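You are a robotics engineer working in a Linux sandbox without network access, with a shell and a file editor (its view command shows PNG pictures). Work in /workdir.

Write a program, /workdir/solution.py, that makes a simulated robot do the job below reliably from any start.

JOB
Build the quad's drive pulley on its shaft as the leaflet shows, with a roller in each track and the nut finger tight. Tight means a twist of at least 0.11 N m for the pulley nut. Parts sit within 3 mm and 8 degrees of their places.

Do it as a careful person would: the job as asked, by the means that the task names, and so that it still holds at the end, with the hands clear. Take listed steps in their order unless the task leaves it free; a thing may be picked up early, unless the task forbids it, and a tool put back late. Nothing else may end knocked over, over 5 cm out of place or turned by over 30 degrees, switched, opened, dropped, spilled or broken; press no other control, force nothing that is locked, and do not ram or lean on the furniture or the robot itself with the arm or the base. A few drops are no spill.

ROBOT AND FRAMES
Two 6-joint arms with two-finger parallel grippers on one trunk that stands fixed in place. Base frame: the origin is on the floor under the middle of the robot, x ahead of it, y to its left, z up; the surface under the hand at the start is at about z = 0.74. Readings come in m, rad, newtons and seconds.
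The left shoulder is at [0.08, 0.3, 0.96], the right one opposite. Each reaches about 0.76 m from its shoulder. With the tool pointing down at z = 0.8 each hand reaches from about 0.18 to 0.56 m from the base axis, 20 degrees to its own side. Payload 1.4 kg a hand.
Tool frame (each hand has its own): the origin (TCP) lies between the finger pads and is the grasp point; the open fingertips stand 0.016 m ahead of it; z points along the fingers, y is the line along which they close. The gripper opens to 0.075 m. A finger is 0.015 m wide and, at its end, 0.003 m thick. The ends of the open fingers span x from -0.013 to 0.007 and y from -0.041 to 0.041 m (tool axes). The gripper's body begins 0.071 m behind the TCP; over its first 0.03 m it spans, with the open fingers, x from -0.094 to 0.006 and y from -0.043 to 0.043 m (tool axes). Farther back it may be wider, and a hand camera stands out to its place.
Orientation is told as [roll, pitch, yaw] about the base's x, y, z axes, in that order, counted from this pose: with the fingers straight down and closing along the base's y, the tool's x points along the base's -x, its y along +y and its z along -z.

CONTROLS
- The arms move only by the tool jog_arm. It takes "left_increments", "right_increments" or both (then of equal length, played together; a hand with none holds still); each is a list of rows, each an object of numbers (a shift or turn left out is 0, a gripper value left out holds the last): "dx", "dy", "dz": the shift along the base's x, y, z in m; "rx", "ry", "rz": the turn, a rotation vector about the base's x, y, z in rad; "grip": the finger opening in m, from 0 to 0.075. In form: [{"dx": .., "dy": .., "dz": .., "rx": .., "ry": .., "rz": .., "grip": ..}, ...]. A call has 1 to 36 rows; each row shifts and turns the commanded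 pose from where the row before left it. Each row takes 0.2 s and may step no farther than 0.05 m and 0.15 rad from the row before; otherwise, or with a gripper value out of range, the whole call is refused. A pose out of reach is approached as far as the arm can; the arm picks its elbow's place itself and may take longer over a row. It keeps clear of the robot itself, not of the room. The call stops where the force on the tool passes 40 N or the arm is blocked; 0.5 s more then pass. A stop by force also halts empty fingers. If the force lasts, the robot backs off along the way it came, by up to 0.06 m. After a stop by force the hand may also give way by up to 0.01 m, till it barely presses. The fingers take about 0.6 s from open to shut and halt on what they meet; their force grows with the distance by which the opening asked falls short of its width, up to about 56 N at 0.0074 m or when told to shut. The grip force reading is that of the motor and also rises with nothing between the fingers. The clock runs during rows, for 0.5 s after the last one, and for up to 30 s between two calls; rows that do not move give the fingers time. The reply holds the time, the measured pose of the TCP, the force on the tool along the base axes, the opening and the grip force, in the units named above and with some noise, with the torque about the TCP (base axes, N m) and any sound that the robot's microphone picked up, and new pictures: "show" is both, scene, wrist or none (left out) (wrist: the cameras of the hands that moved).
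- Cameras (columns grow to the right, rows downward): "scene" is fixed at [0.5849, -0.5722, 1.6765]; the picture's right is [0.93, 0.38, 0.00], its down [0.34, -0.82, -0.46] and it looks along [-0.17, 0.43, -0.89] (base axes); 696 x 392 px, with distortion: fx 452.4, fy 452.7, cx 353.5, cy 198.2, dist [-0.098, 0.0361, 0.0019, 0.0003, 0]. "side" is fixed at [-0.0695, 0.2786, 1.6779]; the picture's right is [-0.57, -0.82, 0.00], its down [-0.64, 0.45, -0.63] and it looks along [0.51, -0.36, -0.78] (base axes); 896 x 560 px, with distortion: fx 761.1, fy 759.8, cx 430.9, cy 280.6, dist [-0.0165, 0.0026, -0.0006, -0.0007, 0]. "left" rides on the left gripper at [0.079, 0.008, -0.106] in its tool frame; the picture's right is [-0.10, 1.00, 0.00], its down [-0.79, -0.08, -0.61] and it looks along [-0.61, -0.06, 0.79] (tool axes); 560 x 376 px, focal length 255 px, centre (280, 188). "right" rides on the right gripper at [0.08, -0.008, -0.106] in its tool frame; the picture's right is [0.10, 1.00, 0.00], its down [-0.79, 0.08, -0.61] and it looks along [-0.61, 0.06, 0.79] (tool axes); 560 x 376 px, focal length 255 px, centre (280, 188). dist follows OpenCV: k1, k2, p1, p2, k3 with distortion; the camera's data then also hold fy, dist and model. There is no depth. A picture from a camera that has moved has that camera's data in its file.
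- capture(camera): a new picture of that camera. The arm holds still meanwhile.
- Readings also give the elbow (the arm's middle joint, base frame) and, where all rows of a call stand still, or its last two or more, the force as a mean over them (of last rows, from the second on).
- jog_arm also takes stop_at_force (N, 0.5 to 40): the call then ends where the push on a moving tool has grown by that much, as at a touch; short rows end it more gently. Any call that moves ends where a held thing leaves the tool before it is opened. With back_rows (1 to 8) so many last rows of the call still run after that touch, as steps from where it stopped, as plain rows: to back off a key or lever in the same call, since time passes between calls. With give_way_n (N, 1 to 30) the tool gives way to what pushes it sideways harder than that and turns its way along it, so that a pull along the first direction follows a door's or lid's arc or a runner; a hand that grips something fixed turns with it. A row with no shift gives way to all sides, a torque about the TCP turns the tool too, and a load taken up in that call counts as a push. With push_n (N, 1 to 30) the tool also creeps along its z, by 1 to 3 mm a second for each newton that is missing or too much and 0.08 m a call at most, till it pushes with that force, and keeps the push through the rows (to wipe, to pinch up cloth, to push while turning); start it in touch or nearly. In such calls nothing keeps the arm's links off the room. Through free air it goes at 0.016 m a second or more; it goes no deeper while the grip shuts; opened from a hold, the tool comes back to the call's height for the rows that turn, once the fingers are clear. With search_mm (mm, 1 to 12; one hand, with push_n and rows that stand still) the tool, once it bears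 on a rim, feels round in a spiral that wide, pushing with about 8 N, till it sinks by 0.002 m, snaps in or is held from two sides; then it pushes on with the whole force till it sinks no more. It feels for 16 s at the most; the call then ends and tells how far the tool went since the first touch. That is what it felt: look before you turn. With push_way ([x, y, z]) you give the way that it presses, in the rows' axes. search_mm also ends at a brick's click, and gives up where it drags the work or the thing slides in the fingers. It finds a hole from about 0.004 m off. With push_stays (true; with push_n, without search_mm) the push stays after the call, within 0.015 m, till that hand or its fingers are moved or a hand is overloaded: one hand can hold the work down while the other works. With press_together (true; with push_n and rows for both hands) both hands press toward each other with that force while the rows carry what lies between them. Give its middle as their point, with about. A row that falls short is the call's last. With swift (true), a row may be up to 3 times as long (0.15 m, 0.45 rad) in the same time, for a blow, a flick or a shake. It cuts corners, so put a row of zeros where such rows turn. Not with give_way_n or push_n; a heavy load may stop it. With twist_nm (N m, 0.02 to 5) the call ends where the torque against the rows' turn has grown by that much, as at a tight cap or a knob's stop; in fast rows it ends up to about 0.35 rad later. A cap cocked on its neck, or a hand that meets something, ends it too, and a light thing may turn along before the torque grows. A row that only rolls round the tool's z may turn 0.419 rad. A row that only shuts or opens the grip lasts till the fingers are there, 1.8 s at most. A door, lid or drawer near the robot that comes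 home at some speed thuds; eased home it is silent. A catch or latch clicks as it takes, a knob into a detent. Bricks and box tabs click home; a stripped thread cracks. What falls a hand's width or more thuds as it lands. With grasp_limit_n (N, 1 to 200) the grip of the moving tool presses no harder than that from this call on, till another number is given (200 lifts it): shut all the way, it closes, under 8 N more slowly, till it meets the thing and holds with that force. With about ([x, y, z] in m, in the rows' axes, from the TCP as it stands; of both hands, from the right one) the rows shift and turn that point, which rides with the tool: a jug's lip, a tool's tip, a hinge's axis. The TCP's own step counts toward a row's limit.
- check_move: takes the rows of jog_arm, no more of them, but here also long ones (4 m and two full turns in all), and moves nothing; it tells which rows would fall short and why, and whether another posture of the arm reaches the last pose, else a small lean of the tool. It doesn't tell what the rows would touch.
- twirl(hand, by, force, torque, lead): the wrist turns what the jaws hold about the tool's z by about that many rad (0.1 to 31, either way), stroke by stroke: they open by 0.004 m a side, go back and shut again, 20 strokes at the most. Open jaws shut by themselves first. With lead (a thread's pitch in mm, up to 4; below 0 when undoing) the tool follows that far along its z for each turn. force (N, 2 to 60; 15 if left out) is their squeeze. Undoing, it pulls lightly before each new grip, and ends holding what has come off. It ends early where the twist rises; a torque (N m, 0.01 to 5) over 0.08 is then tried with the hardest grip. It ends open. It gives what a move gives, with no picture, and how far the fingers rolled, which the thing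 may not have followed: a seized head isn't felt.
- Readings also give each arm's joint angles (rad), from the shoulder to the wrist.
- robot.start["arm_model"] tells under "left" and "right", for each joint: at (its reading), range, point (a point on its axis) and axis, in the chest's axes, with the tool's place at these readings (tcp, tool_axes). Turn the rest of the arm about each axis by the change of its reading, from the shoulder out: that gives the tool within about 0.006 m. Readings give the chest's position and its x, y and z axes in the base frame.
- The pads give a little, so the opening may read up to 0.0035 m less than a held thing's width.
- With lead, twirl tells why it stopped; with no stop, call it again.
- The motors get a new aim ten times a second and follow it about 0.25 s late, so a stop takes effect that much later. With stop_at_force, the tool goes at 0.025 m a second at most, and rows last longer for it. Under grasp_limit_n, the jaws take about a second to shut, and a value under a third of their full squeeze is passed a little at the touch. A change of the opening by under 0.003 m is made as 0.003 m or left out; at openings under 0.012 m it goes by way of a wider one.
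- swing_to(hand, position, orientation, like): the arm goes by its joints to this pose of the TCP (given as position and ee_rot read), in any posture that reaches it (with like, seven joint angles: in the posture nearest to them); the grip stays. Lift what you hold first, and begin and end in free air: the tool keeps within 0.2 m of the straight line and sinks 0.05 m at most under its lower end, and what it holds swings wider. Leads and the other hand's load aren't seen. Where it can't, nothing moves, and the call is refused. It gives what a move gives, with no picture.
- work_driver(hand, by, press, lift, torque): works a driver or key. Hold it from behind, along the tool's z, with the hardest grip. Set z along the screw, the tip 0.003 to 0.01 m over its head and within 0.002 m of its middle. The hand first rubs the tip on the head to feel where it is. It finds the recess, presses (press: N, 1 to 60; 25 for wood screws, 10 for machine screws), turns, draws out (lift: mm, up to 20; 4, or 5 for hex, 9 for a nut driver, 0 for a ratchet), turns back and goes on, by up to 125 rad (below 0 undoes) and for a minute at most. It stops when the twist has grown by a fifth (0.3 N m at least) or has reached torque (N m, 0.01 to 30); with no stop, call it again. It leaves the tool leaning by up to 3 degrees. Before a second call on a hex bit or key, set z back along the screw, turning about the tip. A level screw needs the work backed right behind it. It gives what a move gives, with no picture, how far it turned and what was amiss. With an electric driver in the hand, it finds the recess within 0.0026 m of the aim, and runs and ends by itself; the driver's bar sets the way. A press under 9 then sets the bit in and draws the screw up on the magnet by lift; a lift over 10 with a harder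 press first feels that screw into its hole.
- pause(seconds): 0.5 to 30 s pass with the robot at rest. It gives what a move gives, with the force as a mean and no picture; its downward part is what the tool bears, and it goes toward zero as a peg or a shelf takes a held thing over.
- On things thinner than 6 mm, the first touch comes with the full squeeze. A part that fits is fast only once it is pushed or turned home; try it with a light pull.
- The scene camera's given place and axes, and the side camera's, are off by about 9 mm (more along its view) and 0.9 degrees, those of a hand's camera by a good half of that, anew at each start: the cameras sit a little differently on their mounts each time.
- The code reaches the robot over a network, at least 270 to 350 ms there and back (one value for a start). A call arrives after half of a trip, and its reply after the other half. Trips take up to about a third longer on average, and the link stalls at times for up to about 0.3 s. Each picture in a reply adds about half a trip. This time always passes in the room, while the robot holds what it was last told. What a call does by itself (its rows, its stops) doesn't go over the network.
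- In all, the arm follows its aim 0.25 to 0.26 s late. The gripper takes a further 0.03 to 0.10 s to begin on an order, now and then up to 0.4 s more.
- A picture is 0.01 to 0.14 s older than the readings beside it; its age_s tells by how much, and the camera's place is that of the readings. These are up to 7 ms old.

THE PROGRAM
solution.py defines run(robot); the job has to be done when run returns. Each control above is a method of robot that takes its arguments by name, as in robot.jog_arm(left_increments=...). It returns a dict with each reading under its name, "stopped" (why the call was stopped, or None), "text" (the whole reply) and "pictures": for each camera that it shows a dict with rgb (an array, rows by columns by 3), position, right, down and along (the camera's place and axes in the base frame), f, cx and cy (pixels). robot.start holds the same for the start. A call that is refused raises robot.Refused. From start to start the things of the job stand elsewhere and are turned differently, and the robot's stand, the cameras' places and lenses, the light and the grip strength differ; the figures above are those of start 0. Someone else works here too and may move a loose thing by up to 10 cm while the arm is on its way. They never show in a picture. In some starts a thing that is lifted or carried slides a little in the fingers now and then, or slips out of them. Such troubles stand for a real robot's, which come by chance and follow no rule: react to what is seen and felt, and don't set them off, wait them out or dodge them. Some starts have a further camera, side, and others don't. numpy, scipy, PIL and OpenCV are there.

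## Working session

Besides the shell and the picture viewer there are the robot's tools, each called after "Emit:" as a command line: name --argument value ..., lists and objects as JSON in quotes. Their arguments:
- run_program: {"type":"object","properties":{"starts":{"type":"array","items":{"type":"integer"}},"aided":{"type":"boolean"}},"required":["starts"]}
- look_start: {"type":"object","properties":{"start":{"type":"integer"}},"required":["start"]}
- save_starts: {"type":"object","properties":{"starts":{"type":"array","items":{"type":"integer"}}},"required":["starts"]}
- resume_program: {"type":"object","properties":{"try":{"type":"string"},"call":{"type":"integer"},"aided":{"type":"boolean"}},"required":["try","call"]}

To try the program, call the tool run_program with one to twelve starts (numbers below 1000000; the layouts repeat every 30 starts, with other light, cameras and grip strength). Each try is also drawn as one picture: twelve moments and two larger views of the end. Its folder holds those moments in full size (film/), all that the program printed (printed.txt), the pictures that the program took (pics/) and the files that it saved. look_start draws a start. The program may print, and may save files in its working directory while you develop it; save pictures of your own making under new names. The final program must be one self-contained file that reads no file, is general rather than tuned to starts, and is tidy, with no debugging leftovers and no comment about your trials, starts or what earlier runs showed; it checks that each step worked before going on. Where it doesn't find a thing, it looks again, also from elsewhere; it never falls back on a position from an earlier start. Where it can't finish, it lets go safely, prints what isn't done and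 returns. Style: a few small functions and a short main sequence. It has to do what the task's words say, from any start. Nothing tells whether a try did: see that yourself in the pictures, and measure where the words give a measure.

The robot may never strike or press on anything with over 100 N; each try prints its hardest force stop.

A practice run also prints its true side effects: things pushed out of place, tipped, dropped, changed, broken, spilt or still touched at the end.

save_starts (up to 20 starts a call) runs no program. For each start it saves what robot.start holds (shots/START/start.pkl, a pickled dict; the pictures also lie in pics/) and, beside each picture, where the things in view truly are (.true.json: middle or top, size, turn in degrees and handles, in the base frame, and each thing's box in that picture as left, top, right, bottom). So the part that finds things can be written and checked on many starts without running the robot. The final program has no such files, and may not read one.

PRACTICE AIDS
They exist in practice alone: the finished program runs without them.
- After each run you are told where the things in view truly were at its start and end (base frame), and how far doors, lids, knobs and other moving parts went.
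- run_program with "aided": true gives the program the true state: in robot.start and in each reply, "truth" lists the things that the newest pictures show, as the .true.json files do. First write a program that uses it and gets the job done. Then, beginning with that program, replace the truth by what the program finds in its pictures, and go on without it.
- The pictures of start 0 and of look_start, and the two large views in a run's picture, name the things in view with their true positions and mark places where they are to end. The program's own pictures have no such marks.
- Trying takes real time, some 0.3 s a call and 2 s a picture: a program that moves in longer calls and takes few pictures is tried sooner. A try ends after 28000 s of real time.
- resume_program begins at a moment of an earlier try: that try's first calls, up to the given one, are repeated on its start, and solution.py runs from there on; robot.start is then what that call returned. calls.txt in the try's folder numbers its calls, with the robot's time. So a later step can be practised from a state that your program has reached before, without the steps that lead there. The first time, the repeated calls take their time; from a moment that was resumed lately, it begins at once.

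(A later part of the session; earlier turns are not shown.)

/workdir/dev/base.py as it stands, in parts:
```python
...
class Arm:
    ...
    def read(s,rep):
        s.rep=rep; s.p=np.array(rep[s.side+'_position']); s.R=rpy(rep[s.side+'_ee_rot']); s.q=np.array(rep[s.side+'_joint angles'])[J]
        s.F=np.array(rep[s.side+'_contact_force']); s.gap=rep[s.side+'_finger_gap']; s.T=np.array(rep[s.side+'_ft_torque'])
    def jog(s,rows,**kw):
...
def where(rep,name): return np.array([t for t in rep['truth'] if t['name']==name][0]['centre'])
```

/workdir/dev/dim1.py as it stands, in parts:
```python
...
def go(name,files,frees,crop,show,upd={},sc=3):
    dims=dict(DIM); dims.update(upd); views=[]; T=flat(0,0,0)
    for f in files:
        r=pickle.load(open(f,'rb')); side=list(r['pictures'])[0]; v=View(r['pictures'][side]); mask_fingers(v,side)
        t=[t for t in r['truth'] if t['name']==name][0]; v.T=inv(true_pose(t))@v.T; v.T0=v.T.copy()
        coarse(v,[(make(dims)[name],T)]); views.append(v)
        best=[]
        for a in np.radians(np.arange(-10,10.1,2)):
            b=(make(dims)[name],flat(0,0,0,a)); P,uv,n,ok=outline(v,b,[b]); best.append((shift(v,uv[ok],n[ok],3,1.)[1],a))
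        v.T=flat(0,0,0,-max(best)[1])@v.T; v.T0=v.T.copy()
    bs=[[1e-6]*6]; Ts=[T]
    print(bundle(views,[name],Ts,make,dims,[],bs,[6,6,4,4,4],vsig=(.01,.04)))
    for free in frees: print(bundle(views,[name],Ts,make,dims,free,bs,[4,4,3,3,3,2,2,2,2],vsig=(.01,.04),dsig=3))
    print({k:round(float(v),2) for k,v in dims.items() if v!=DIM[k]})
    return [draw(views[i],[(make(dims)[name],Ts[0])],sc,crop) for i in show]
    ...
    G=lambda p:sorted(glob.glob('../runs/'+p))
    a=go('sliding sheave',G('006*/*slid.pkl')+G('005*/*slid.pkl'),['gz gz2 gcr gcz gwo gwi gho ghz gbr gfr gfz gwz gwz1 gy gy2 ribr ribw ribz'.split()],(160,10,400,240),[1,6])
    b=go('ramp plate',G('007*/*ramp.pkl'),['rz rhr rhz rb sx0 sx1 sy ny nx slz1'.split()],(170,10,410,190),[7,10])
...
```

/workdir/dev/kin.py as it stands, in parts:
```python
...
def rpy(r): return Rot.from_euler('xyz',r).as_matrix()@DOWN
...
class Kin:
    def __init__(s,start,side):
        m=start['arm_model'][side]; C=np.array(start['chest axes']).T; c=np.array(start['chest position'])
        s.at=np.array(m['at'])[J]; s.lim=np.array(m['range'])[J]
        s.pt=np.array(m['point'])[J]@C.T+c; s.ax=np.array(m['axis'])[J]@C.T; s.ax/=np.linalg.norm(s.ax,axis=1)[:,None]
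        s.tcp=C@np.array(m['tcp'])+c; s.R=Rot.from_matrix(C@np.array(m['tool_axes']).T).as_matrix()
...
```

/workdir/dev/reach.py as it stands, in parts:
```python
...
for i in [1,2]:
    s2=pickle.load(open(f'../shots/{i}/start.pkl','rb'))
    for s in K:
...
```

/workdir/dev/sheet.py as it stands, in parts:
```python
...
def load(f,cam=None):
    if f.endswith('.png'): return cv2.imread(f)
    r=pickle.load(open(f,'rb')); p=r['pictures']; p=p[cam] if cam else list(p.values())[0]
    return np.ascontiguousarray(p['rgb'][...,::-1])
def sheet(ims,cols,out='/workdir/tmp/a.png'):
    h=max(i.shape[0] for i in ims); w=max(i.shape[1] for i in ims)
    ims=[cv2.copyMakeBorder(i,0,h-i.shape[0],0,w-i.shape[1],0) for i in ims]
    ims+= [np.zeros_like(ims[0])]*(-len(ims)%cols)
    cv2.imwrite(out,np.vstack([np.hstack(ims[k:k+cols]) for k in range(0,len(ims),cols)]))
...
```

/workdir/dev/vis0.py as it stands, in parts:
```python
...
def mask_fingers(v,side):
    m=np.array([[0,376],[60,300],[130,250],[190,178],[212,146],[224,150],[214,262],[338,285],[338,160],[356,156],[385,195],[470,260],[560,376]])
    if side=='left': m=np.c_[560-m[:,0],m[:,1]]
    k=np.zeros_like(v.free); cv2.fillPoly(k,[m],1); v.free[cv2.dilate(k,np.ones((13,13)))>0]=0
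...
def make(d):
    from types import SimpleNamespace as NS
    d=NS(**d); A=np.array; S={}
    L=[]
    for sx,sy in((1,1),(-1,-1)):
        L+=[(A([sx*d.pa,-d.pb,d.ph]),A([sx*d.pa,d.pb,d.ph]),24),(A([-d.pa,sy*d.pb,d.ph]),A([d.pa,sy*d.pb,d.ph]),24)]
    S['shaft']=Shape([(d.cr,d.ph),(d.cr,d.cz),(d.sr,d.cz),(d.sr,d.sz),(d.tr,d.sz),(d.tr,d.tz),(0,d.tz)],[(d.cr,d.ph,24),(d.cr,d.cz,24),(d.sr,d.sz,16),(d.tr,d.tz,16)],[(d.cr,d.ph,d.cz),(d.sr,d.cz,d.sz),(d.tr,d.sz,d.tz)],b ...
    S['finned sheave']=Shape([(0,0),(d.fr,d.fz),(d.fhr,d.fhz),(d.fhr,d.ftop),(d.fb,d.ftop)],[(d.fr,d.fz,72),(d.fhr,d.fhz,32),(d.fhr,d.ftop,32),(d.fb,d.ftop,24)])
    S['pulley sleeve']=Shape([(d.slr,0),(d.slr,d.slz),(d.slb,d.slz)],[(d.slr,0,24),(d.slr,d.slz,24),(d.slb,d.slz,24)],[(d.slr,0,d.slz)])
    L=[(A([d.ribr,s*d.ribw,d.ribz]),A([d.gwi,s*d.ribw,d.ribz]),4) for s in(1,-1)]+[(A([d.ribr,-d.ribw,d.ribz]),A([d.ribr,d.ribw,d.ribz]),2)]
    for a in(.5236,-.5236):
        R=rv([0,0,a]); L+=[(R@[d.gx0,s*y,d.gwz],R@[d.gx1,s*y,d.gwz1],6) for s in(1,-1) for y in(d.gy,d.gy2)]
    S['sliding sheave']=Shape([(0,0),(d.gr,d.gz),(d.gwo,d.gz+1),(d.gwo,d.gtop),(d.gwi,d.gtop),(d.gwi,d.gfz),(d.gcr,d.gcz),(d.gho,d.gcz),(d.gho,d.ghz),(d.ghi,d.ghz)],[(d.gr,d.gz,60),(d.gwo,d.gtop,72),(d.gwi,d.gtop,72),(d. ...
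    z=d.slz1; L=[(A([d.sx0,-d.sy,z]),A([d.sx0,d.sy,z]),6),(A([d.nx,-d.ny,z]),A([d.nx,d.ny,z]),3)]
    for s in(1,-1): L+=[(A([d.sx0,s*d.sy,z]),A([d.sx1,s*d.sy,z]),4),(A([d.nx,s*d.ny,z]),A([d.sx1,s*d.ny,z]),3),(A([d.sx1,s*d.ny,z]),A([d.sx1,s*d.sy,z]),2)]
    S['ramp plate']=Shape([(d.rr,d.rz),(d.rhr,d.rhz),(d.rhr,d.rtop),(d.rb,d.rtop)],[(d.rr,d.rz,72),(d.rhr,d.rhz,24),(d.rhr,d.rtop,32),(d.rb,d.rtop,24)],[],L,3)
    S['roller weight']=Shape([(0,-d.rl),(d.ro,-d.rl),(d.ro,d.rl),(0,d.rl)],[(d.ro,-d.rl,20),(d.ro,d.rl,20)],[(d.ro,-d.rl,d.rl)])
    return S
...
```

View /workdir/tmp/a.png

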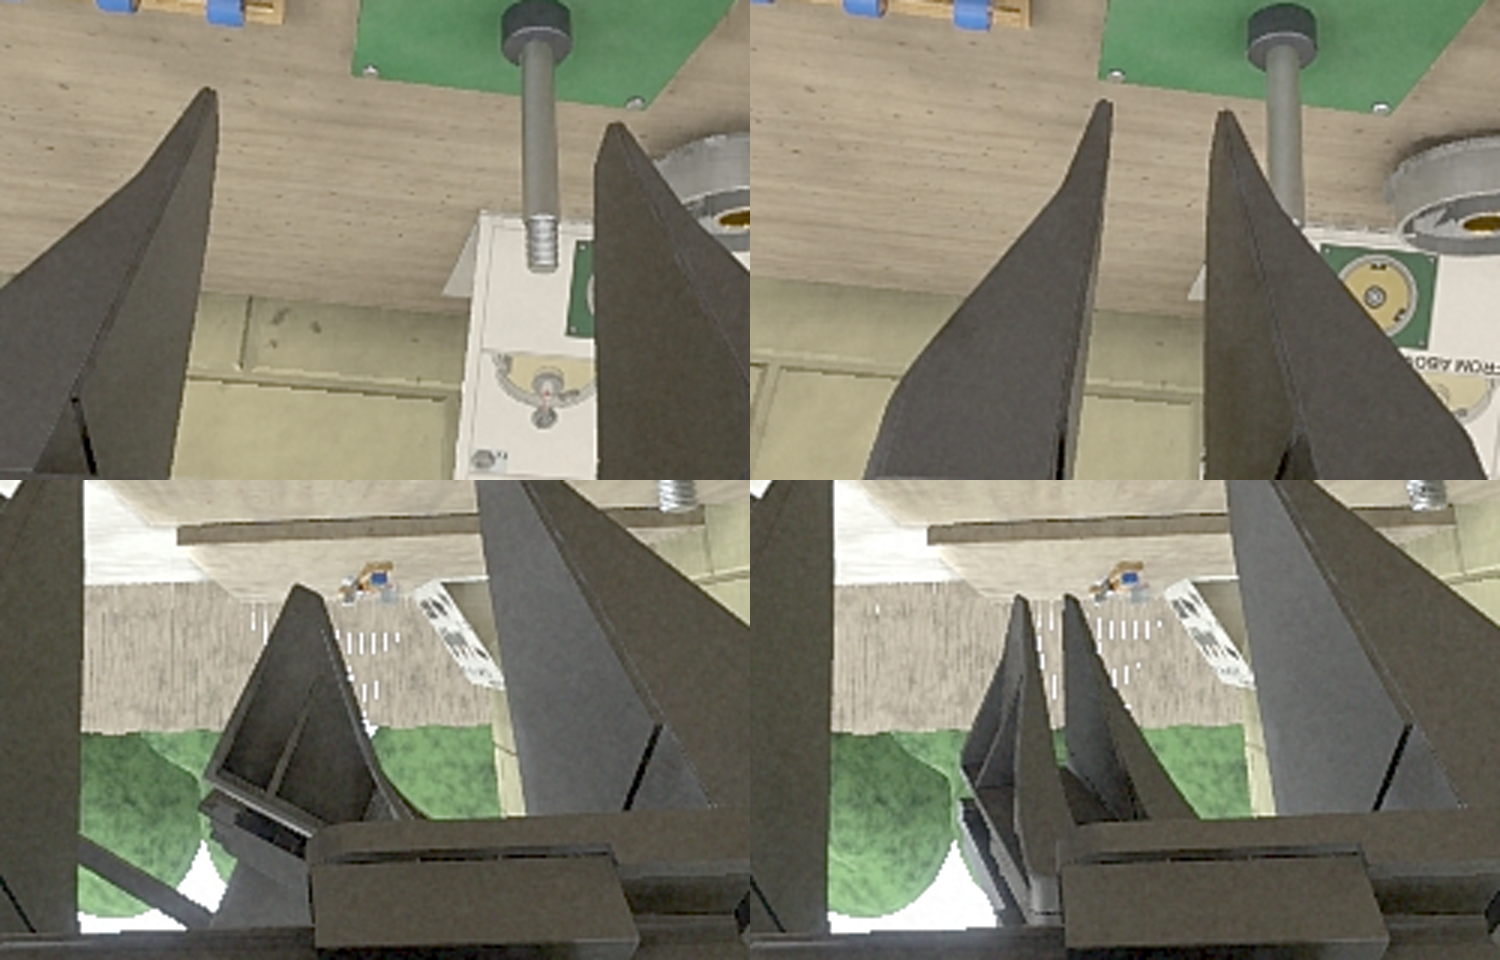

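```bash
mkdir -p /workdir/src; cd /workdir/src; cat > a_geom.py <<'E'
"""Builds the drive pulley on its shaft.

Outline models of the parts are fitted to the hand cameras' pictures. One filter holds the parts'
places together with the arms' reading errors, so that every look also calibrates the arms.
One hand carries a part while the other watches the shaft from the side.
"""
import itertools
import math

import cv2
import numpy as np
from scipy.spatial.transform import Rotation

MM, DEG = 0.001, math.pi / 180
TABLE = 0.74
UP = np.array([0.0, 0.0, 1.0])
DOWN = np.diag([-1.0, 1.0, -1.0])
inv, norm = np.linalg.inv, np.linalg.norm


class Trouble(Exception):
    """A step did not work."""


# ---------------------------------------------------------------- geometry

def rot(vector):
    return cv2.Rodrigues(np.array(vector, float))[0]


def rot_vector(R):
    return Rotation.from_matrix(R).as_rotvec()


def pose(p=(0, 0, 0), R=None):
    T = np.eye(4)
    T[:3, 3] = p
    if R is not None:
        T[:3, :3] = R
    return T


def upright(x, y, z, yaw=0.0):
    return pose((x, y, z), rot(UP * yaw))


def apply(T, points):
    return points @ T[:3, :3].T + T[:3, 3]


def shifted(T, by):
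    return pose(T[:3, 3] + by, T[:3, :3])


def nudged(T, step):
    return pose(T[:3, 3] + step[:3], rot(step[3:]) @ T[:3, :3])


def step_between(A, B):
    return np.r_[B[:3, 3] - A[:3, 3], rot_vector(B[:3, :3] @ A[:3, :3].T)]


def turned(T, centre, vector):
    return pose(centre, rot(vector)) @ pose(-np.asarray(centre)) @ T


def wrap(angle, period=2 * math.pi):
    return (angle + period / 2) % period - period / 2


def bearing(v):
    return math.atan2(v[1], v[0])


def along(angle):
    return np.array([math.cos(angle), math.sin(angle), 0.0])


def lean(T):
    return math.acos(min(1.0, max(-1.0, T[2, 2])))


def aim(heading, tilt):
    """Tool axes: the jaws close level, the fingers lean out along the heading by the tilt."""
    return rot(UP * heading) @ rot([0, -tilt, 0]) @ DOWN


E
cat > b_shape.py <<'E'
# ---------------------------------------------------------------- outline models (mm)

# How a material differs from what lies beside it: in lightness, coolness and greenness.
ANY, LIGHT, DARK, GREY = (0, 0, 0), (1, 0, 0), (-1, 0, 0), (.7, 1, 0)
COOL, BRASS, GREEN = (0, 1.3, 0), (0, -1.3, 0), (0, 0, 3)


def ring(r, z, count, look, inward=(-1, 0)):
    """Edge samples as rows of: point, direction, the side on which the material lies, its look."""
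    a = (np.arange(count) + .5) * 2 * math.pi / count
    out = np.c_[np.cos(a), np.sin(a), 0 * a]
    return np.c_[r * out + z * UP, np.cross(UP, out), inward[0] * out + inward[1] * UP, np.tile(look, (count, 1))]


def line(a, b, count, look, inward=(0, 0, 1)):
    span = np.subtract(b, a)
    points = a + np.outer((np.arange(count) + .5) / count, span)
    return np.c_[points, np.tile(np.r_[span / norm(span), inward, look], (count, 1))]


def spun(edges, degrees):
    rows = np.vstack(edges)
    return np.vstack([np.c_[(rows[:, :9].reshape(-1, 3) @ rot(UP * a * DEG).T).reshape(-1, 9), rows[:, 9:]]
                      for a in degrees])


def mirrored(edges):
    rows = np.vstack(edges)
    return np.vstack([rows, rows * ([1, -1, 1] * 3 + [1, 1, 1])])


class Shape:
    """Fixed edges, the flanks of tubes and of a slab, and a round hull that hides what is behind it."""

    def __init__(self, edges, hull=(), tubes=(), slab=None):
        self.fixed, self.tubes, self.slab = np.vstack(edges), tubes, slab
        self.hull = np.reshape(hull, (-1, 2)) * MM

    def edges(self, eye):
        rows, eye = [self.fixed], eye / MM
        for (r, low, high, look), side in itertools.product(self.tubes, (-1, 1)):
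            out = along(bearing(eye) + side * math.acos(min(1, r / (norm(eye[:2]) + 1e-9))))
            rows.append(line(r * out + low * UP, r * out + high * UP, min(16, max(4, int(high - low) // 2)), look, -out))
        for k, side in itertools.product((0, 1) if self.slab else (), (-1, 1)):
            out, half = side * np.eye(3)[k], .96 * self.slab[1 - k] * np.eye(3)[1 - k]
            middle = out * self.slab[k] + UP * self.slab[2] * (eye @ out < self.slab[k])
            rows.append(line(middle - half, middle + half, 28, GREEN, -out))
        rows = np.vstack(rows)
        rows[:, :3] *= MM
        return rows

    def hides(self, points, eye):
        ray = (eye - points) / norm(eye - points, axis=1)[:, None]
        hidden = np.zeros(len(points), bool)
        for (r0, z0), (r1, z1) in zip(self.hull[:-1], self.hull[1:]):
            if z0 == z1:
                t = (z0 - points[:, 2]) / (ray[:, 2] + 1e-12)
                r = norm(points[:, :2] + t[:, None] * ray[:, :2], axis=1)
                hidden |= (t > 1.5 * MM) & (r > min(r0, r1)) & (r < max(r0, r1))
                continue
            slope = (r1 - r0) / (z1 - z0)
            r, dr = r0 + slope * (points[:, 2] - z0), slope * ray[:, 2]
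            a = (ray[:, :2] ** 2).sum(1) - dr * dr + 1e-12
            b = (points[:, :2] * ray[:, :2]).sum(1) - r * dr
            root = b * b - a * ((points[:, :2] ** 2).sum(1) - r * r)
            for side in (-1, 1):
                t = (side * np.sqrt(abs(root)) - b) / a
                z = points[:, 2] + t * ray[:, 2]
                hidden |= (root > 0) & (t > 1.5 * MM) & (z > min(z0, z1)) & (z < max(z0, z1))
        return hidden


E
cd ../dev; cat > vis1.py <<'E'
exec(open('/workdir/src/a_geom.py').read()); exec(open('/workdir/src/b_shape.py').read())
import pickle,glob,json,sheet
from types import SimpleNamespace as NS
from kin import rpy
def sample(img,uv):
    m=uv.reshape(-1,uv.shape[-2],2).astype(np.float32); return cv2.remap(img,m[...,0],m[...,1],cv2.INTER_LINEAR).reshape(uv.shape[:-1]+img.shape[2:])
class View:
    def __init__(s,pic,side=None,white=None):
        s.rgb=pic['rgb']; s.T0=pose(pic['position'],Rotation.from_matrix(np.c_[pic['right'],pic['down'],pic['along']]).as_matrix()); s.T=s.T0.copy()
        s.f=pic['f']; s.c=np.array([pic['cx'],pic['cy']])-.5
        im=cv2.GaussianBlur(s.rgb.astype(np.float32),(0,0),.6); im/=np.median(im[:150].reshape(-1,3),0)
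        s.img=im@np.float32([[1/3,-1,-.5],[1/3,0,1],[1/3,1,-.5]])
        s.free=cv2.erode(np.ones(im.shape[:2],np.uint8),np.ones((7,7)),borderValue=0)
        if side:
            import vis0; vis0.mask_fingers(s,side)
    def project(s,P):
        Q=(P-s.T[:3,3])@s.T[:3,:3]; return s.f*Q[...,:2]/np.maximum(Q[...,2:],.01)+s.c
def outline(v,b,bodies):
    sh,T=b; eye=v.T[:3,3]; E=sh.edges(apply(inv(T),eye)); P=apply(T,E[:,:3]); uv=v.project(P)
    t,w=[v.project(P+1e-4*E[:,k:k+3]@T[:3,:3].T)-uv for k in(3,6)]; n=np.c_[-t[:,1],t[:,0]]/(norm(t,axis=1)[:,None]+1e-12); n*=np.where((n*w).sum(1)<0,-1,1)[:,None]
    ok=sample(v.free,uv)>0
    for s2,T2 in bodies:
        if len(s2.hull) and ok.any(): Ti=inv(T2); ok&=~s2.hides(apply(Ti,P),apply(Ti,eye))
    return P,uv,n,ok,E[:,9:]
def search(v,uv,n,K,w):
    s=np.arange(-w-1,w+1.01,.5); prof=sample(v.img,uv[:,None]+s[None,:,None]*n[:,None]); g=prof[:,2:]-prof[:,:-2]; s=s[1:-1]
    e=np.where(K.any(1)[:,None],(g*K[:,None]).sum(2),norm(g*[1,1,1.5],axis=2))
    c=e[:,1:-1]; pk=(c>=e[:,:-2])&(c>=e[:,2:]); sc=pk*np.sqrt(np.clip(c,0,.3))*np.exp(-(s[1:-1]/w)**2*1.5)*(c>.025)
    i=sc.argmax(1)+1; k=np.arange(len(uv)); a,b,c=e[k,i-1],e[k,i],e[k,i+1]
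    return s[i]+np.clip(.25*(a-c)/np.minimum(a-2*b+c,-1e-6),-.25,.25),np.clip(b/.08,0,1)*(sc.max(1)>0)
def field(v,blur):
    g=np.stack([cv2.Sobel(v.img,-1,1,0),cv2.Sobel(v.img,-1,0,1)])/8; g/=np.sqrt((g*g).sum((0,3),keepdims=True)+.04**2)
    return [cv2.GaussianBlur(x,(0,0),blur) for x in g]
def shift(F,uv,n,K,w,st=1.5):
    g=np.arange(-w,w+.1,st); S=np.stack(np.meshgrid(g,g),-1).reshape(-1,2); K=K/(norm(K,axis=1)[:,None]+1e-9)
    sc=sum((sample(F[k],S[:,None]+uv[None])*(K*n[:,k:k+1])).sum((1,2)) for k in(0,1))/len(uv)
    return S[sc.argmax()],sc.max()
def jac(v,P,n,o):
    Q=(P-v.T[:3,3])@v.T[:3,:3]; g=v.f/Q[:,2:]*np.c_[n,-(n*Q[:,:2]).sum(1)/Q[:,2]]@v.T[:3,:3].T
    return np.c_[g,np.cross(P-o,g)]
def draw(v,bodies,sc=3,crop=None):
    im=cv2.resize(np.ascontiguousarray(v.rgb[...,::-1]),None,fx=sc,fy=sc,interpolation=cv2.INTER_CUBIC)
    for b in bodies:
        P,uv,n,ok,K=outline(v,b,bodies)
        for p in uv[ok]: cv2.circle(im,tuple((((p+.5)*sc-.5)*16).astype(int)),18,(0,0,255),-1,cv2.LINE_AA,4)
    return im if crop is None else im[crop[1]*sc:crop[3]*sc,crop[0]*sc:crop[2]*sc]
def bundle(views,make,dims,free,widths,vsig=(.01,.04),dsig=3.):
    """make(d,view) -> list of (shape,pose); fits the views' poses and the dimensions"""
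    d0=dict(dims); nv=len(views); n=6*nv+len(free)
    for w in widths:
        H=np.zeros((n,n)); g=np.zeros(n); res=[]
        for i,v in enumerate(views):
            bodies=make(NS(**dims),v); alt=[make(NS(**{**dims,k:dims[k]+.001}),v) for k in free]
            for j,b in enumerate(bodies):
                P,uv,nn,ok,K=outline(v,b,bodies)
                if ok.sum()<8: continue
                r,wt=search(v,uv[ok],nn[ok],K[ok],w); wt=wt/(1+(r/(.25*w))**2)/.5**2; Jb=jac(v,P[ok],nn[ok],v.T[:3,3]); eye=apply(inv(b[1]),v.T[:3,3])
                cols=[]
                for A in alt:
                    E=A[j][0].edges(eye); cols.append((Jb[:,:3]*(apply(A[j][1],E[:,:3])-P)[ok]).sum(1)/.001 if len(E)==len(P) else 0*r)
                Jm=np.column_stack([-Jb]+cols); ix=np.r_[6*i:6*i+6,6*nv:n]
                H[np.ix_(ix,ix)]+=Jm.T@(wt[:,None]*Jm); g[ix]+=Jm.T@(wt*r); res.append(r[wt>0])
        sig=np.r_[np.tile(np.repeat(vsig,3),nv),[dsig]*len(free)]
        e=np.r_[np.ravel([step_between(v.T,v.T0) for v in views]),[d0[k]-dims[k] for k in free]]
        x=np.linalg.solve(H+np.diag(sig**-2.),g+e/sig**2)
        for i,v in enumerate(views): v.T=nudged(v.T,x[6*i:6*i+6])
        for k,key in enumerate(free): dims[key]+=x[6*nv+k]
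    return round(float(np.median(abs(np.concatenate(res)))),3)
def coarse(v,bodies,w=40,spin=None):
    best=None; T=v.T.copy(); F=field(v,1.5)
    for a in np.radians(np.arange(-8,8.1,2)):
        v.T=T@pose(R=rot([0,0,a])) if spin is None else turned(T,spin,UP*a); o=[outline(v,b,bodies) for b in bodies]
        uv,n,K=[np.vstack([x[k][x[3]] for x in o]) for k in(1,2,4)]; k=max(1,len(uv)//250)
        s,sc=shift(F,uv[::k],n[::k],K[::k],w)
        if best is None or sc>best[0]: best=(sc,s,v.T,uv.mean(0))
    sc,s,T,c=best; a=np.r_[(c-v.c)/v.f,1]; b=np.r_[(c+s-v.c)/v.f,1]; a/=norm(a); b/=norm(b)
    v.T=T@pose(R=rot(np.cross(b,a))); return sc
def show(d): print({k:round(float(v),2) for k,v in d.items()})
G=lambda p:sorted(glob.glob('/workdir/runs/'+p))
E
cat > dim2.py <<'E'
from vis1 import *
def slid(d,v=None):
    wall=[line((d.x0,d.y0,d.wz),(d.x1,d.y0,d.wz),7,LIGHT,(0,1,0)),line((d.x0,d.y1,d.wz),(d.x1,d.y1,d.wz),7,LIGHT,(0,-1,0))]
    rib=[line((d.ribr,d.ribw,38),(d.ri,d.ribw,38),4,LIGHT,(0,-1,0)),line((d.ribr,0,38),(d.ribr,d.ribw,38),1,LIGHT,(1,0,0))]
    return [(Shape([ring(55,d.gz,48,GREY),ring(d.ro,38,64,GREY),ring(d.ri,38,64,LIGHT,(1,0)),ring(d.ho,d.hz,28,LIGHT),ring(d.hb,d.hz,28,BRASS),ring(d.ri-.1,d.fz,40,LIGHT),ring(d.ro+.1,d.gz2,40,LIGHT,(1,0)),ring(d.cr,d.cz,24,ANY),
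      spun([mirrored(wall)],range(30,360,60)),spun([mirrored(rib)],(0,120,240))],[(15,0),(55,d.gz-2),(55,d.gz),(d.ro,d.gz2),(d.ro,38),(d.ri,38),(d.ri,d.fz),(d.cr,d.cz),(d.ho,d.cz),(d.ho,d.hz),(12,d.hz)]),np.eye(4))]
dims=dict(x0=17,x1=38,y0=7.5,y1=9.8,wz=23,ribr=38,ri=45,ribw=1.8,gz=11,ro=48,ho=16,hz=35,hb=13.3,fz=25.5,gz2=11,cr=28,cz=12)
views=[]
for f in G('006*/*slid.pkl')+G('005*/*slid.pkl'):
    r=pickle.load(open(f,'rb')); v=View(r['pictures']['left'],'left'); t=[t for t in r['truth'] if t['name']=='sliding sheave'][0]
    v.T=inv(upright(*t['centre'][:2],.74,(t['yaw']+30)*DEG))@v.T; v.T0=v.T.copy(); coarse(v,slid(NS(**dims)),spin=[0,0,0]); views.append(v)
print(bundle(views,slid,dims,[],[6,6,4,4]))
print(bundle(views,slid,dims,[k for k in dims if k[0]!='x'],[5,5,4,4,3,3,3,2,2,2,2])); show(dims)
a=[draw(views[i],slid(NS(**dims)),3,(160,10,400,240)) for i in(1,6)]
def fing(d,v):
    e=[line((d.ax,0,d.az),(d.bx,0,d.bz),4,DARK,(0,1,0)),line((d.bx,0,d.bz),(d.cx,d.cy,-25),16,DARK,(0,1,0)),
       line((d.dx,d.dy,d.dz),(d.ex,d.ey,-2),12,DARK,(0,-1,0)),line((d.ex,d.ey,-2),(d.fx,d.fy,-25),12,DARK,(0,-1,0)),line((d.dx,0.3,d.dz),(d.dx,d.dy-.3,d.dz),3,DARK,(-1,0,-1))]
    E=np.vstack(e); E[:,1]+=v.gap*500+d.g; return [(Shape([mirrored([E])]),np.eye(4))]
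fd=dict(ax=2,az=16,bx=-7,bz=15,cx=-38,cy=0,dx=6,dy=2.5,dz=13,ex=5,ey=7,fx=5,fy=24,g=0)
views=[]
reps=[(pickle.load(open(f'../shots/{i}/start.pkl','rb')),s) for i in range(40) for s in('left','right')]+[(pickle.load(open(f,'rb')),'right') for f in G('007*/*finger.pkl') if '041' not in f]*4
for r,s in reps:
    v=View(r['pictures'][s]); v.gap=r[s+'_finger_gap']; v.T=inv(pose(r[s+'_position'],rpy(r[s+'_ee_rot'])))@v.T; v.T0=v.T.copy()
    b=fing(NS(**fd),v); P,uv,n,ok,K=outline(v,b[0],b); s_,sc=shift(field(v,2),uv,n,K,24); v.T=shifted(v.T,-v.T[:3,:2]@s_*.135/255); views.append(v)
print(bundle(views,fing,fd,[k for k in fd if k!='g'],[10,10,8,8,6,6,4,4,3,3,2,2],vsig=(.004,.008),dsig=5)); show(fd)
D=np.array([step_between(v.T0,v.T) for v in views[:80]])*np.repeat([1000,57.3],3); print(D.mean(0).round(2),D.std(0).round(2))
sheet.sheet(a+[draw(views[i],fing(NS(**fd),views[i]),3,(160,130,400,270)) for i in(3,81)],2)
E
time python3 dim2.py
```

```text
0.318
0.132
{'x0': 17.0, 'x1': 38.0, 'y0': 7.59, 'y1': 10.02, 'wz': 22.69, 'ribr': 39.22, 'ri': 45.91, 'ribw': 1.82, 'gz': 12.9, 'ro': 49.0, 'ho': 16.55, 'hz': 36.13, 'hb': 14.02, 'fz': 26.32, 'gz2': 13.31, 'cr': 29.99, 'cz': 13.8}
0.17
{'ax': -6.33, 'az': 24.18, 'bx': -15.61, 'bz': 14.66, 'cx': -53.88, 'cy': 2.91, 'dx': 5.94, 'dy': 2.86, 'dz': 26.46, 'ex': 4.41, 'ey': 9.26, 'fx': 15.11, 'fy': 13.42, 'g': 0.0}
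[-0.47  0.04 11.47  0.07  0.2  -0.03] [4.64 3.5  4.99 0.28 0.37 0.28]
real	0m16.286s
user	0m15.969s
sys	0m0.822s
```

View /workdir/tmp/a.png

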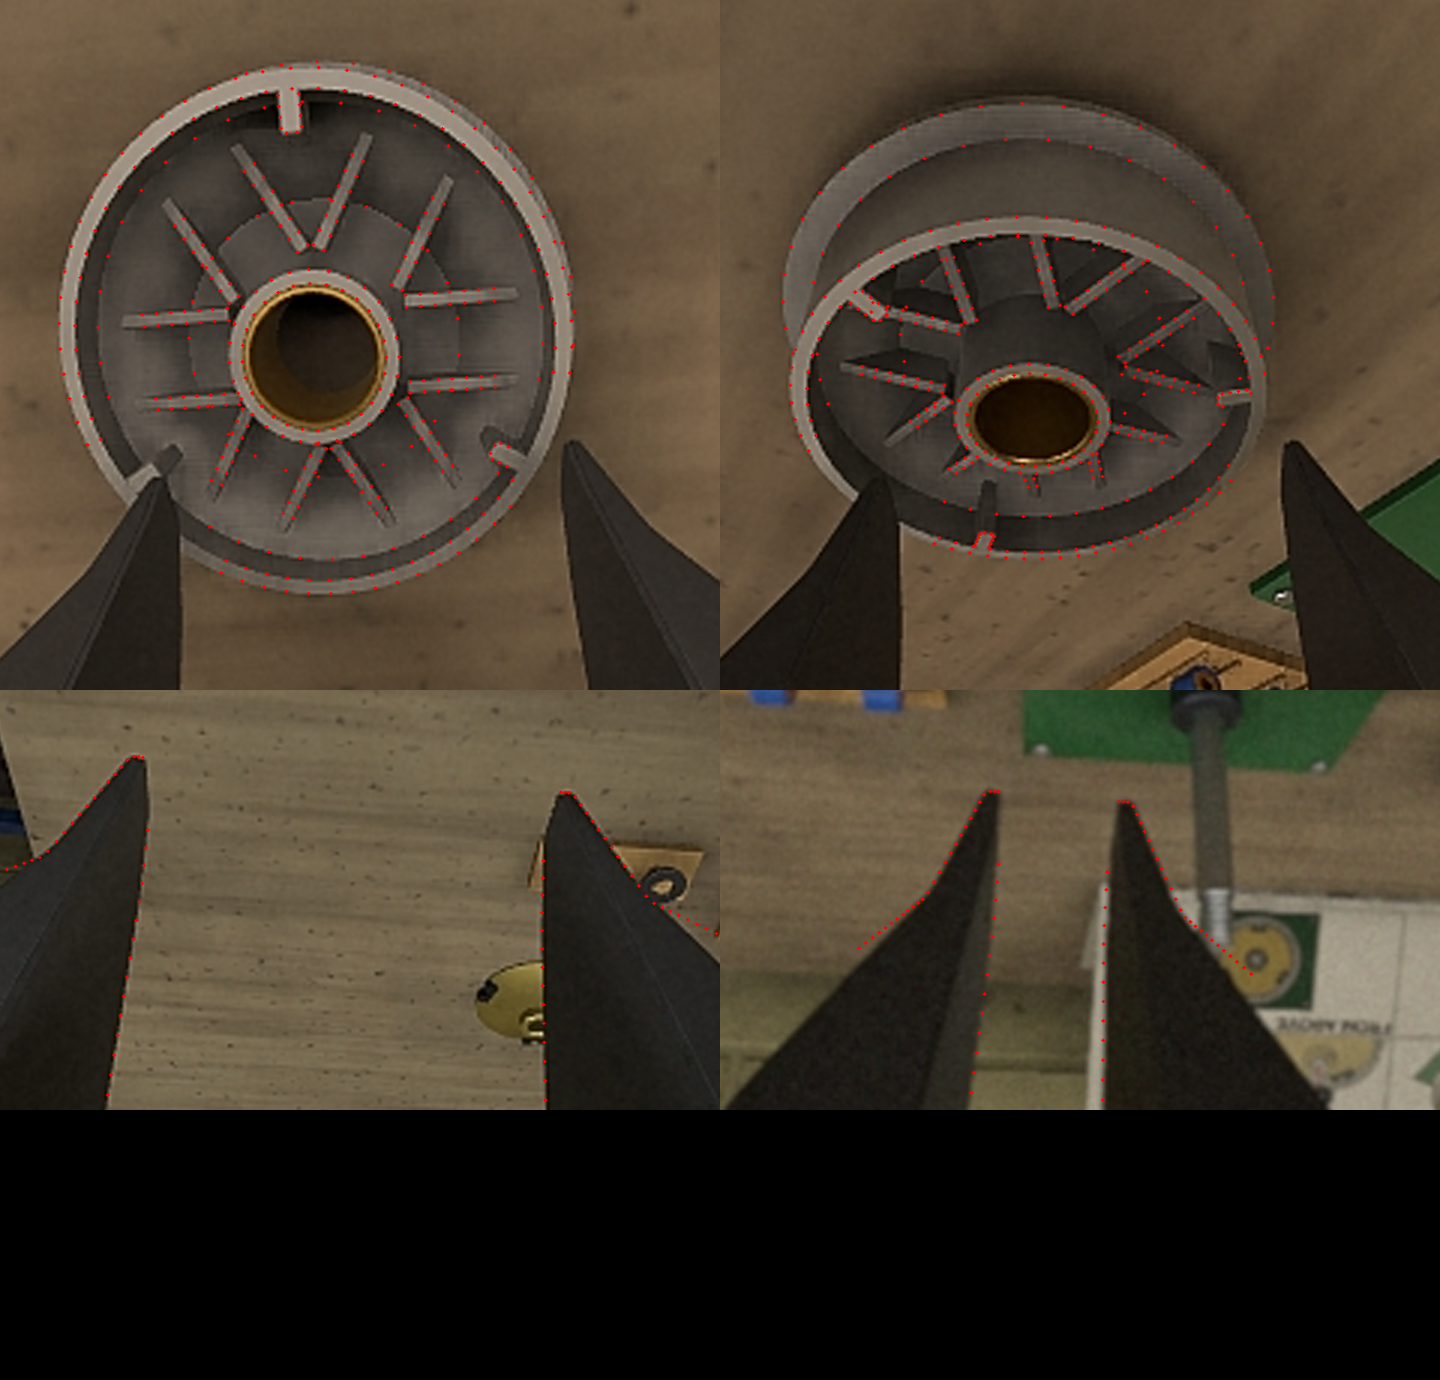

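```bash
cd /workdir && ls -la . src dev runs && cat src/a_geom.py src/b_shape.py
```

```text
.:
total 44
drwxr-xr-x  9 agent agent 4096 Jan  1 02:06 .
drwxr-xr-x 22 root  root  4096 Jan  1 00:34 ..
drwxr-xr-x  2 agent agent 4096 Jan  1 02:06 dev
drwxr-xr-x  2 agent agent 4096 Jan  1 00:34 pics
drwxr-xr-x  9 agent agent 4096 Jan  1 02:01 runs
drwxr-xr-x 42 agent agent 4096 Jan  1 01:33 shots
-rw-r--r--  1 agent agent 5535 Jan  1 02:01 solution.py
drwxr-xr-x  2 agent agent 4096 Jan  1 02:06 src
drwxr-xr-x  3 agent agent 4096 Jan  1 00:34 start0
drwxr-xr-x  2 agent agent 4096 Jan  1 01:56 tmp

dev:
total 80
drwxr-xr-x 2 agent agent  4096 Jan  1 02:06 .
drwxr-xr-x 9 agent agent  4096 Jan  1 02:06 ..
-rw-r--r-- 1 agent agent   717 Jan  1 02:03 an1.py
-rw-r--r-- 1 agent agent  2361 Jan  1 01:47 base.py
-rw-r--r-- 1 agent agent  1256 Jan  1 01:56 cal1.py
-rw-r--r-- 1 agent agent   931 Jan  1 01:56 cal2.py
-rw-r--r-- 1 agent agent  1523 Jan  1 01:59 dim1.py
-rw-r--r-- 1 agent agent  2707 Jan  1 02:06 dim2.py
-rw-r--r-- 1 agent agent  1901 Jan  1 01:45 ex1.py
-rw-r--r-- 1 agent agent   849 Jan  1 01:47 ex2.py
-rw-r--r-- 1 agent agent  1540 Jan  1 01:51 ex3.py
-rw-r--r-- 1 agent agent  1589 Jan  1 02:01 ex4.py
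-rw-r--r-- 1 agent agent  1585 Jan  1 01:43 kin.py
-rw-r--r-- 1 agent agent  1278 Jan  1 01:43 reach.py
-rw-r--r-- 1 agent agent  1000 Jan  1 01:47 sheet.py
-rw-r--r-- 1 agent agent 10689 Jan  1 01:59 vis0.py
-rw-r--r-- 1 agent agent  5191 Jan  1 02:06 vis1.py

runs:
total 36
drwxr-xr-x 9 agent agent 4096 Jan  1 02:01 .
drwxr-xr-x 9 agent agent 4096 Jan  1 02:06 ..
drwxr-xr-x 3 agent agent 4096 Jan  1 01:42 003_start2
drwxr-xr-x 4 agent agent 4096 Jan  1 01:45 004_start0
drwxr-xr-x 4 agent agent 4096 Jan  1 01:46 005_start0
drwxr-xr-x 4 agent agent 4096 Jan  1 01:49 006_start12
drwxr-xr-x 4 agent agent 4096 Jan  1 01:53 007_start17
drwxr-xr-x 4 agent agent 4096 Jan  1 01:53 007_start25
drwxr-xr-x 4 agent agent 4096 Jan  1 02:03 008_start25

src:
total 16
drwxr-xr-x 2 agent agent 4096 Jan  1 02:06 .
drwxr-xr-x 9 agent agent 4096 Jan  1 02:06 ..
-rw-r--r-- 1 agent agent 1935 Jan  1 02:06 a_geom.py
-rw-r--r-- 1 agent agent 3344 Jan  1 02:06 b_shape.py
"""Builds the drive pulley on its shaft.

Outline models of the parts are fitted to the hand cameras' pictures. One filter holds the parts'
places together with the arms' reading errors, so that every look also calibrates the arms.
One hand carries a part while the other watches the shaft from the side.
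"""
import itertools
import math

import cv2
import numpy as np
from scipy.spatial.transform import Rotation

MM, DEG = 0.001, math.pi / 180
TABLE = 0.74
UP = np.array([0.0, 0.0, 1.0])
DOWN = np.diag([-1.0, 1.0, -1.0])
inv, norm = np.linalg.inv, np.linalg.norm


class Trouble(Exception):
    """A step did not work."""


# ---------------------------------------------------------------- geometry

def rot(vector):
    return cv2.Rodrigues(np.array(vector, float))[0]


def rot_vector(R):
    return Rotation.from_matrix(R).as_rotvec()


def pose(p=(0, 0, 0), R=None):
    T = np.eye(4)
    T[:3, 3] = p
    if R is not None:
        T[:3, :3] = R
    return T


def upright(x, y, z, yaw=0.0):
    return pose((x, y, z), rot(UP * yaw))


def apply(T, points):
    return points @ T[:3, :3].T + T[:3, 3]


def shifted(T, by):
    return pose(T[:3, 3] + by, T[:3, :3])


def nudged(T, step):
    return pose(T[:3, 3] + step[:3], rot(step[3:]) @ T[:3, :3])


def step_between(A, B):
    return np.r_[B[:3, 3] - A[:3, 3], rot_vector(B[:3, :3] @ A[:3, :3].T)]


def turned(T, centre, vector):
    return pose(centre, rot(vector)) @ pose(-np.asarray(centre)) @ T


def wrap(angle, period=2 * math.pi):
    return (angle + period / 2) % period - period / 2


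def bearing(v):
    return math.atan2(v[1], v[0])


def along(angle):
    return np.array([math.cos(angle), math.sin(angle), 0.0])


def lean(T):
    return math.acos(min(1.0, max(-1.0, T[2, 2])))


def aim(heading, tilt):
    """Tool axes: the jaws close level, the fingers lean out along the heading by the tilt."""
    return rot(UP * heading) @ rot([0, -tilt, 0]) @ DOWN


# ---------------------------------------------------------------- outline models (mm)

# How a material differs from what lies beside it: in lightness, coolness and greenness.
ANY, LIGHT, DARK, GREY = (0, 0, 0), (1, 0, 0), (-1, 0, 0), (.7, 1, 0)
COOL, BRASS, GREEN = (0, 1.3, 0), (0, -1.3, 0), (0, 0, 3)


def ring(r, z, count, look, inward=(-1, 0)):
    """Edge samples as rows of: point, direction, the side on which the material lies, its look."""
    a = (np.arange(count) + .5) * 2 * math.pi / count
    out = np.c_[np.cos(a), np.sin(a), 0 * a]
    return np.c_[r * out + z * UP, np.cross(UP, out), inward[0] * out + inward[1] * UP, np.tile(look, (count, 1))]


def line(a, b, count, look, inward=(0, 0, 1)):
    span = np.subtract(b, a)
    points = a + np.outer((np.arange(count) + .5) / count, span)
    return np.c_[points, np.tile(np.r_[span / norm(span), inward, look], (count, 1))]


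def spun(edges, degrees):
    rows = np.vstack(edges)
    return np.vstack([np.c_[(rows[:, :9].reshape(-1, 3) @ rot(UP * a * DEG).T).reshape(-1, 9), rows[:, 9:]]
                      for a in degrees])


def mirrored(edges):
    rows = np.vstack(edges)
    return np.vstack([rows, rows * ([1, -1, 1] * 3 + [1, 1, 1])])


class Shape:
    """Fixed edges, the flanks of tubes and of a slab, and a round hull that hides what is behind it."""

    def __init__(self, edges, hull=(), tubes=(), slab=None):
        self.fixed, self.tubes, self.slab = np.vstack(edges), tubes, slab
        self.hull = np.reshape(hull, (-1, 2)) * MM

    def edges(self, eye):
        rows, eye = [self.fixed], eye / MM
        for (r, low, high, look), side in itertools.product(self.tubes, (-1, 1)):
            out = along(bearing(eye) + side * math.acos(min(1, r / (norm(eye[:2]) + 1e-9))))
            rows.append(line(r * out + low * UP, r * out + high * UP, min(16, max(4, int(high - low) // 2)), look, -out))
        for k, side in itertools.product((0, 1) if self.slab else (), (-1, 1)):
            out, half = side * np.eye(3)[k], .96 * self.slab[1 - k] * np.eye(3)[1 - k]
            middle = out * self.slab[k] + UP * self.slab[2] * (eye @ out < self.slab[k])
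            rows.append(line(middle - half, middle + half, 28, GREEN, -out))
        rows = np.vstack(rows)
        rows[:, :3] *= MM
        return rows

    def hides(self, points, eye):
        ray = (eye - points) / norm(eye - points, axis=1)[:, None]
        hidden = np.zeros(len(points), bool)
        for (r0, z0), (r1, z1) in zip(self.hull[:-1], self.hull[1:]):
            if z0 == z1:
                t = (z0 - points[:, 2]) / (ray[:, 2] + 1e-12)
                r = norm(points[:, :2] + t[:, None] * ray[:, :2], axis=1)
                hidden |= (t > 1.5 * MM) & (r > min(r0, r1)) & (r < max(r0, r1))
                continue
            slope = (r1 - r0) / (z1 - z0)
            r, dr = r0 + slope * (points[:, 2] - z0), slope * ray[:, 2]
            a = (ray[:, :2] ** 2).sum(1) - dr * dr + 1e-12
            b = (points[:, :2] * ray[:, :2]).sum(1) - r * dr
            root = b * b - a * ((points[:, :2] ** 2).sum(1) - r * r)
            for side in (-1, 1):
                t = (side * np.sqrt(abs(root)) - b) / a
                z = points[:, 2] + t * ray[:, 2]
                hidden |= (root > 0) & (t > 1.5 * MM) & (z > min(z0, z1)) & (z < max(z0, z1))
        return hidden
```

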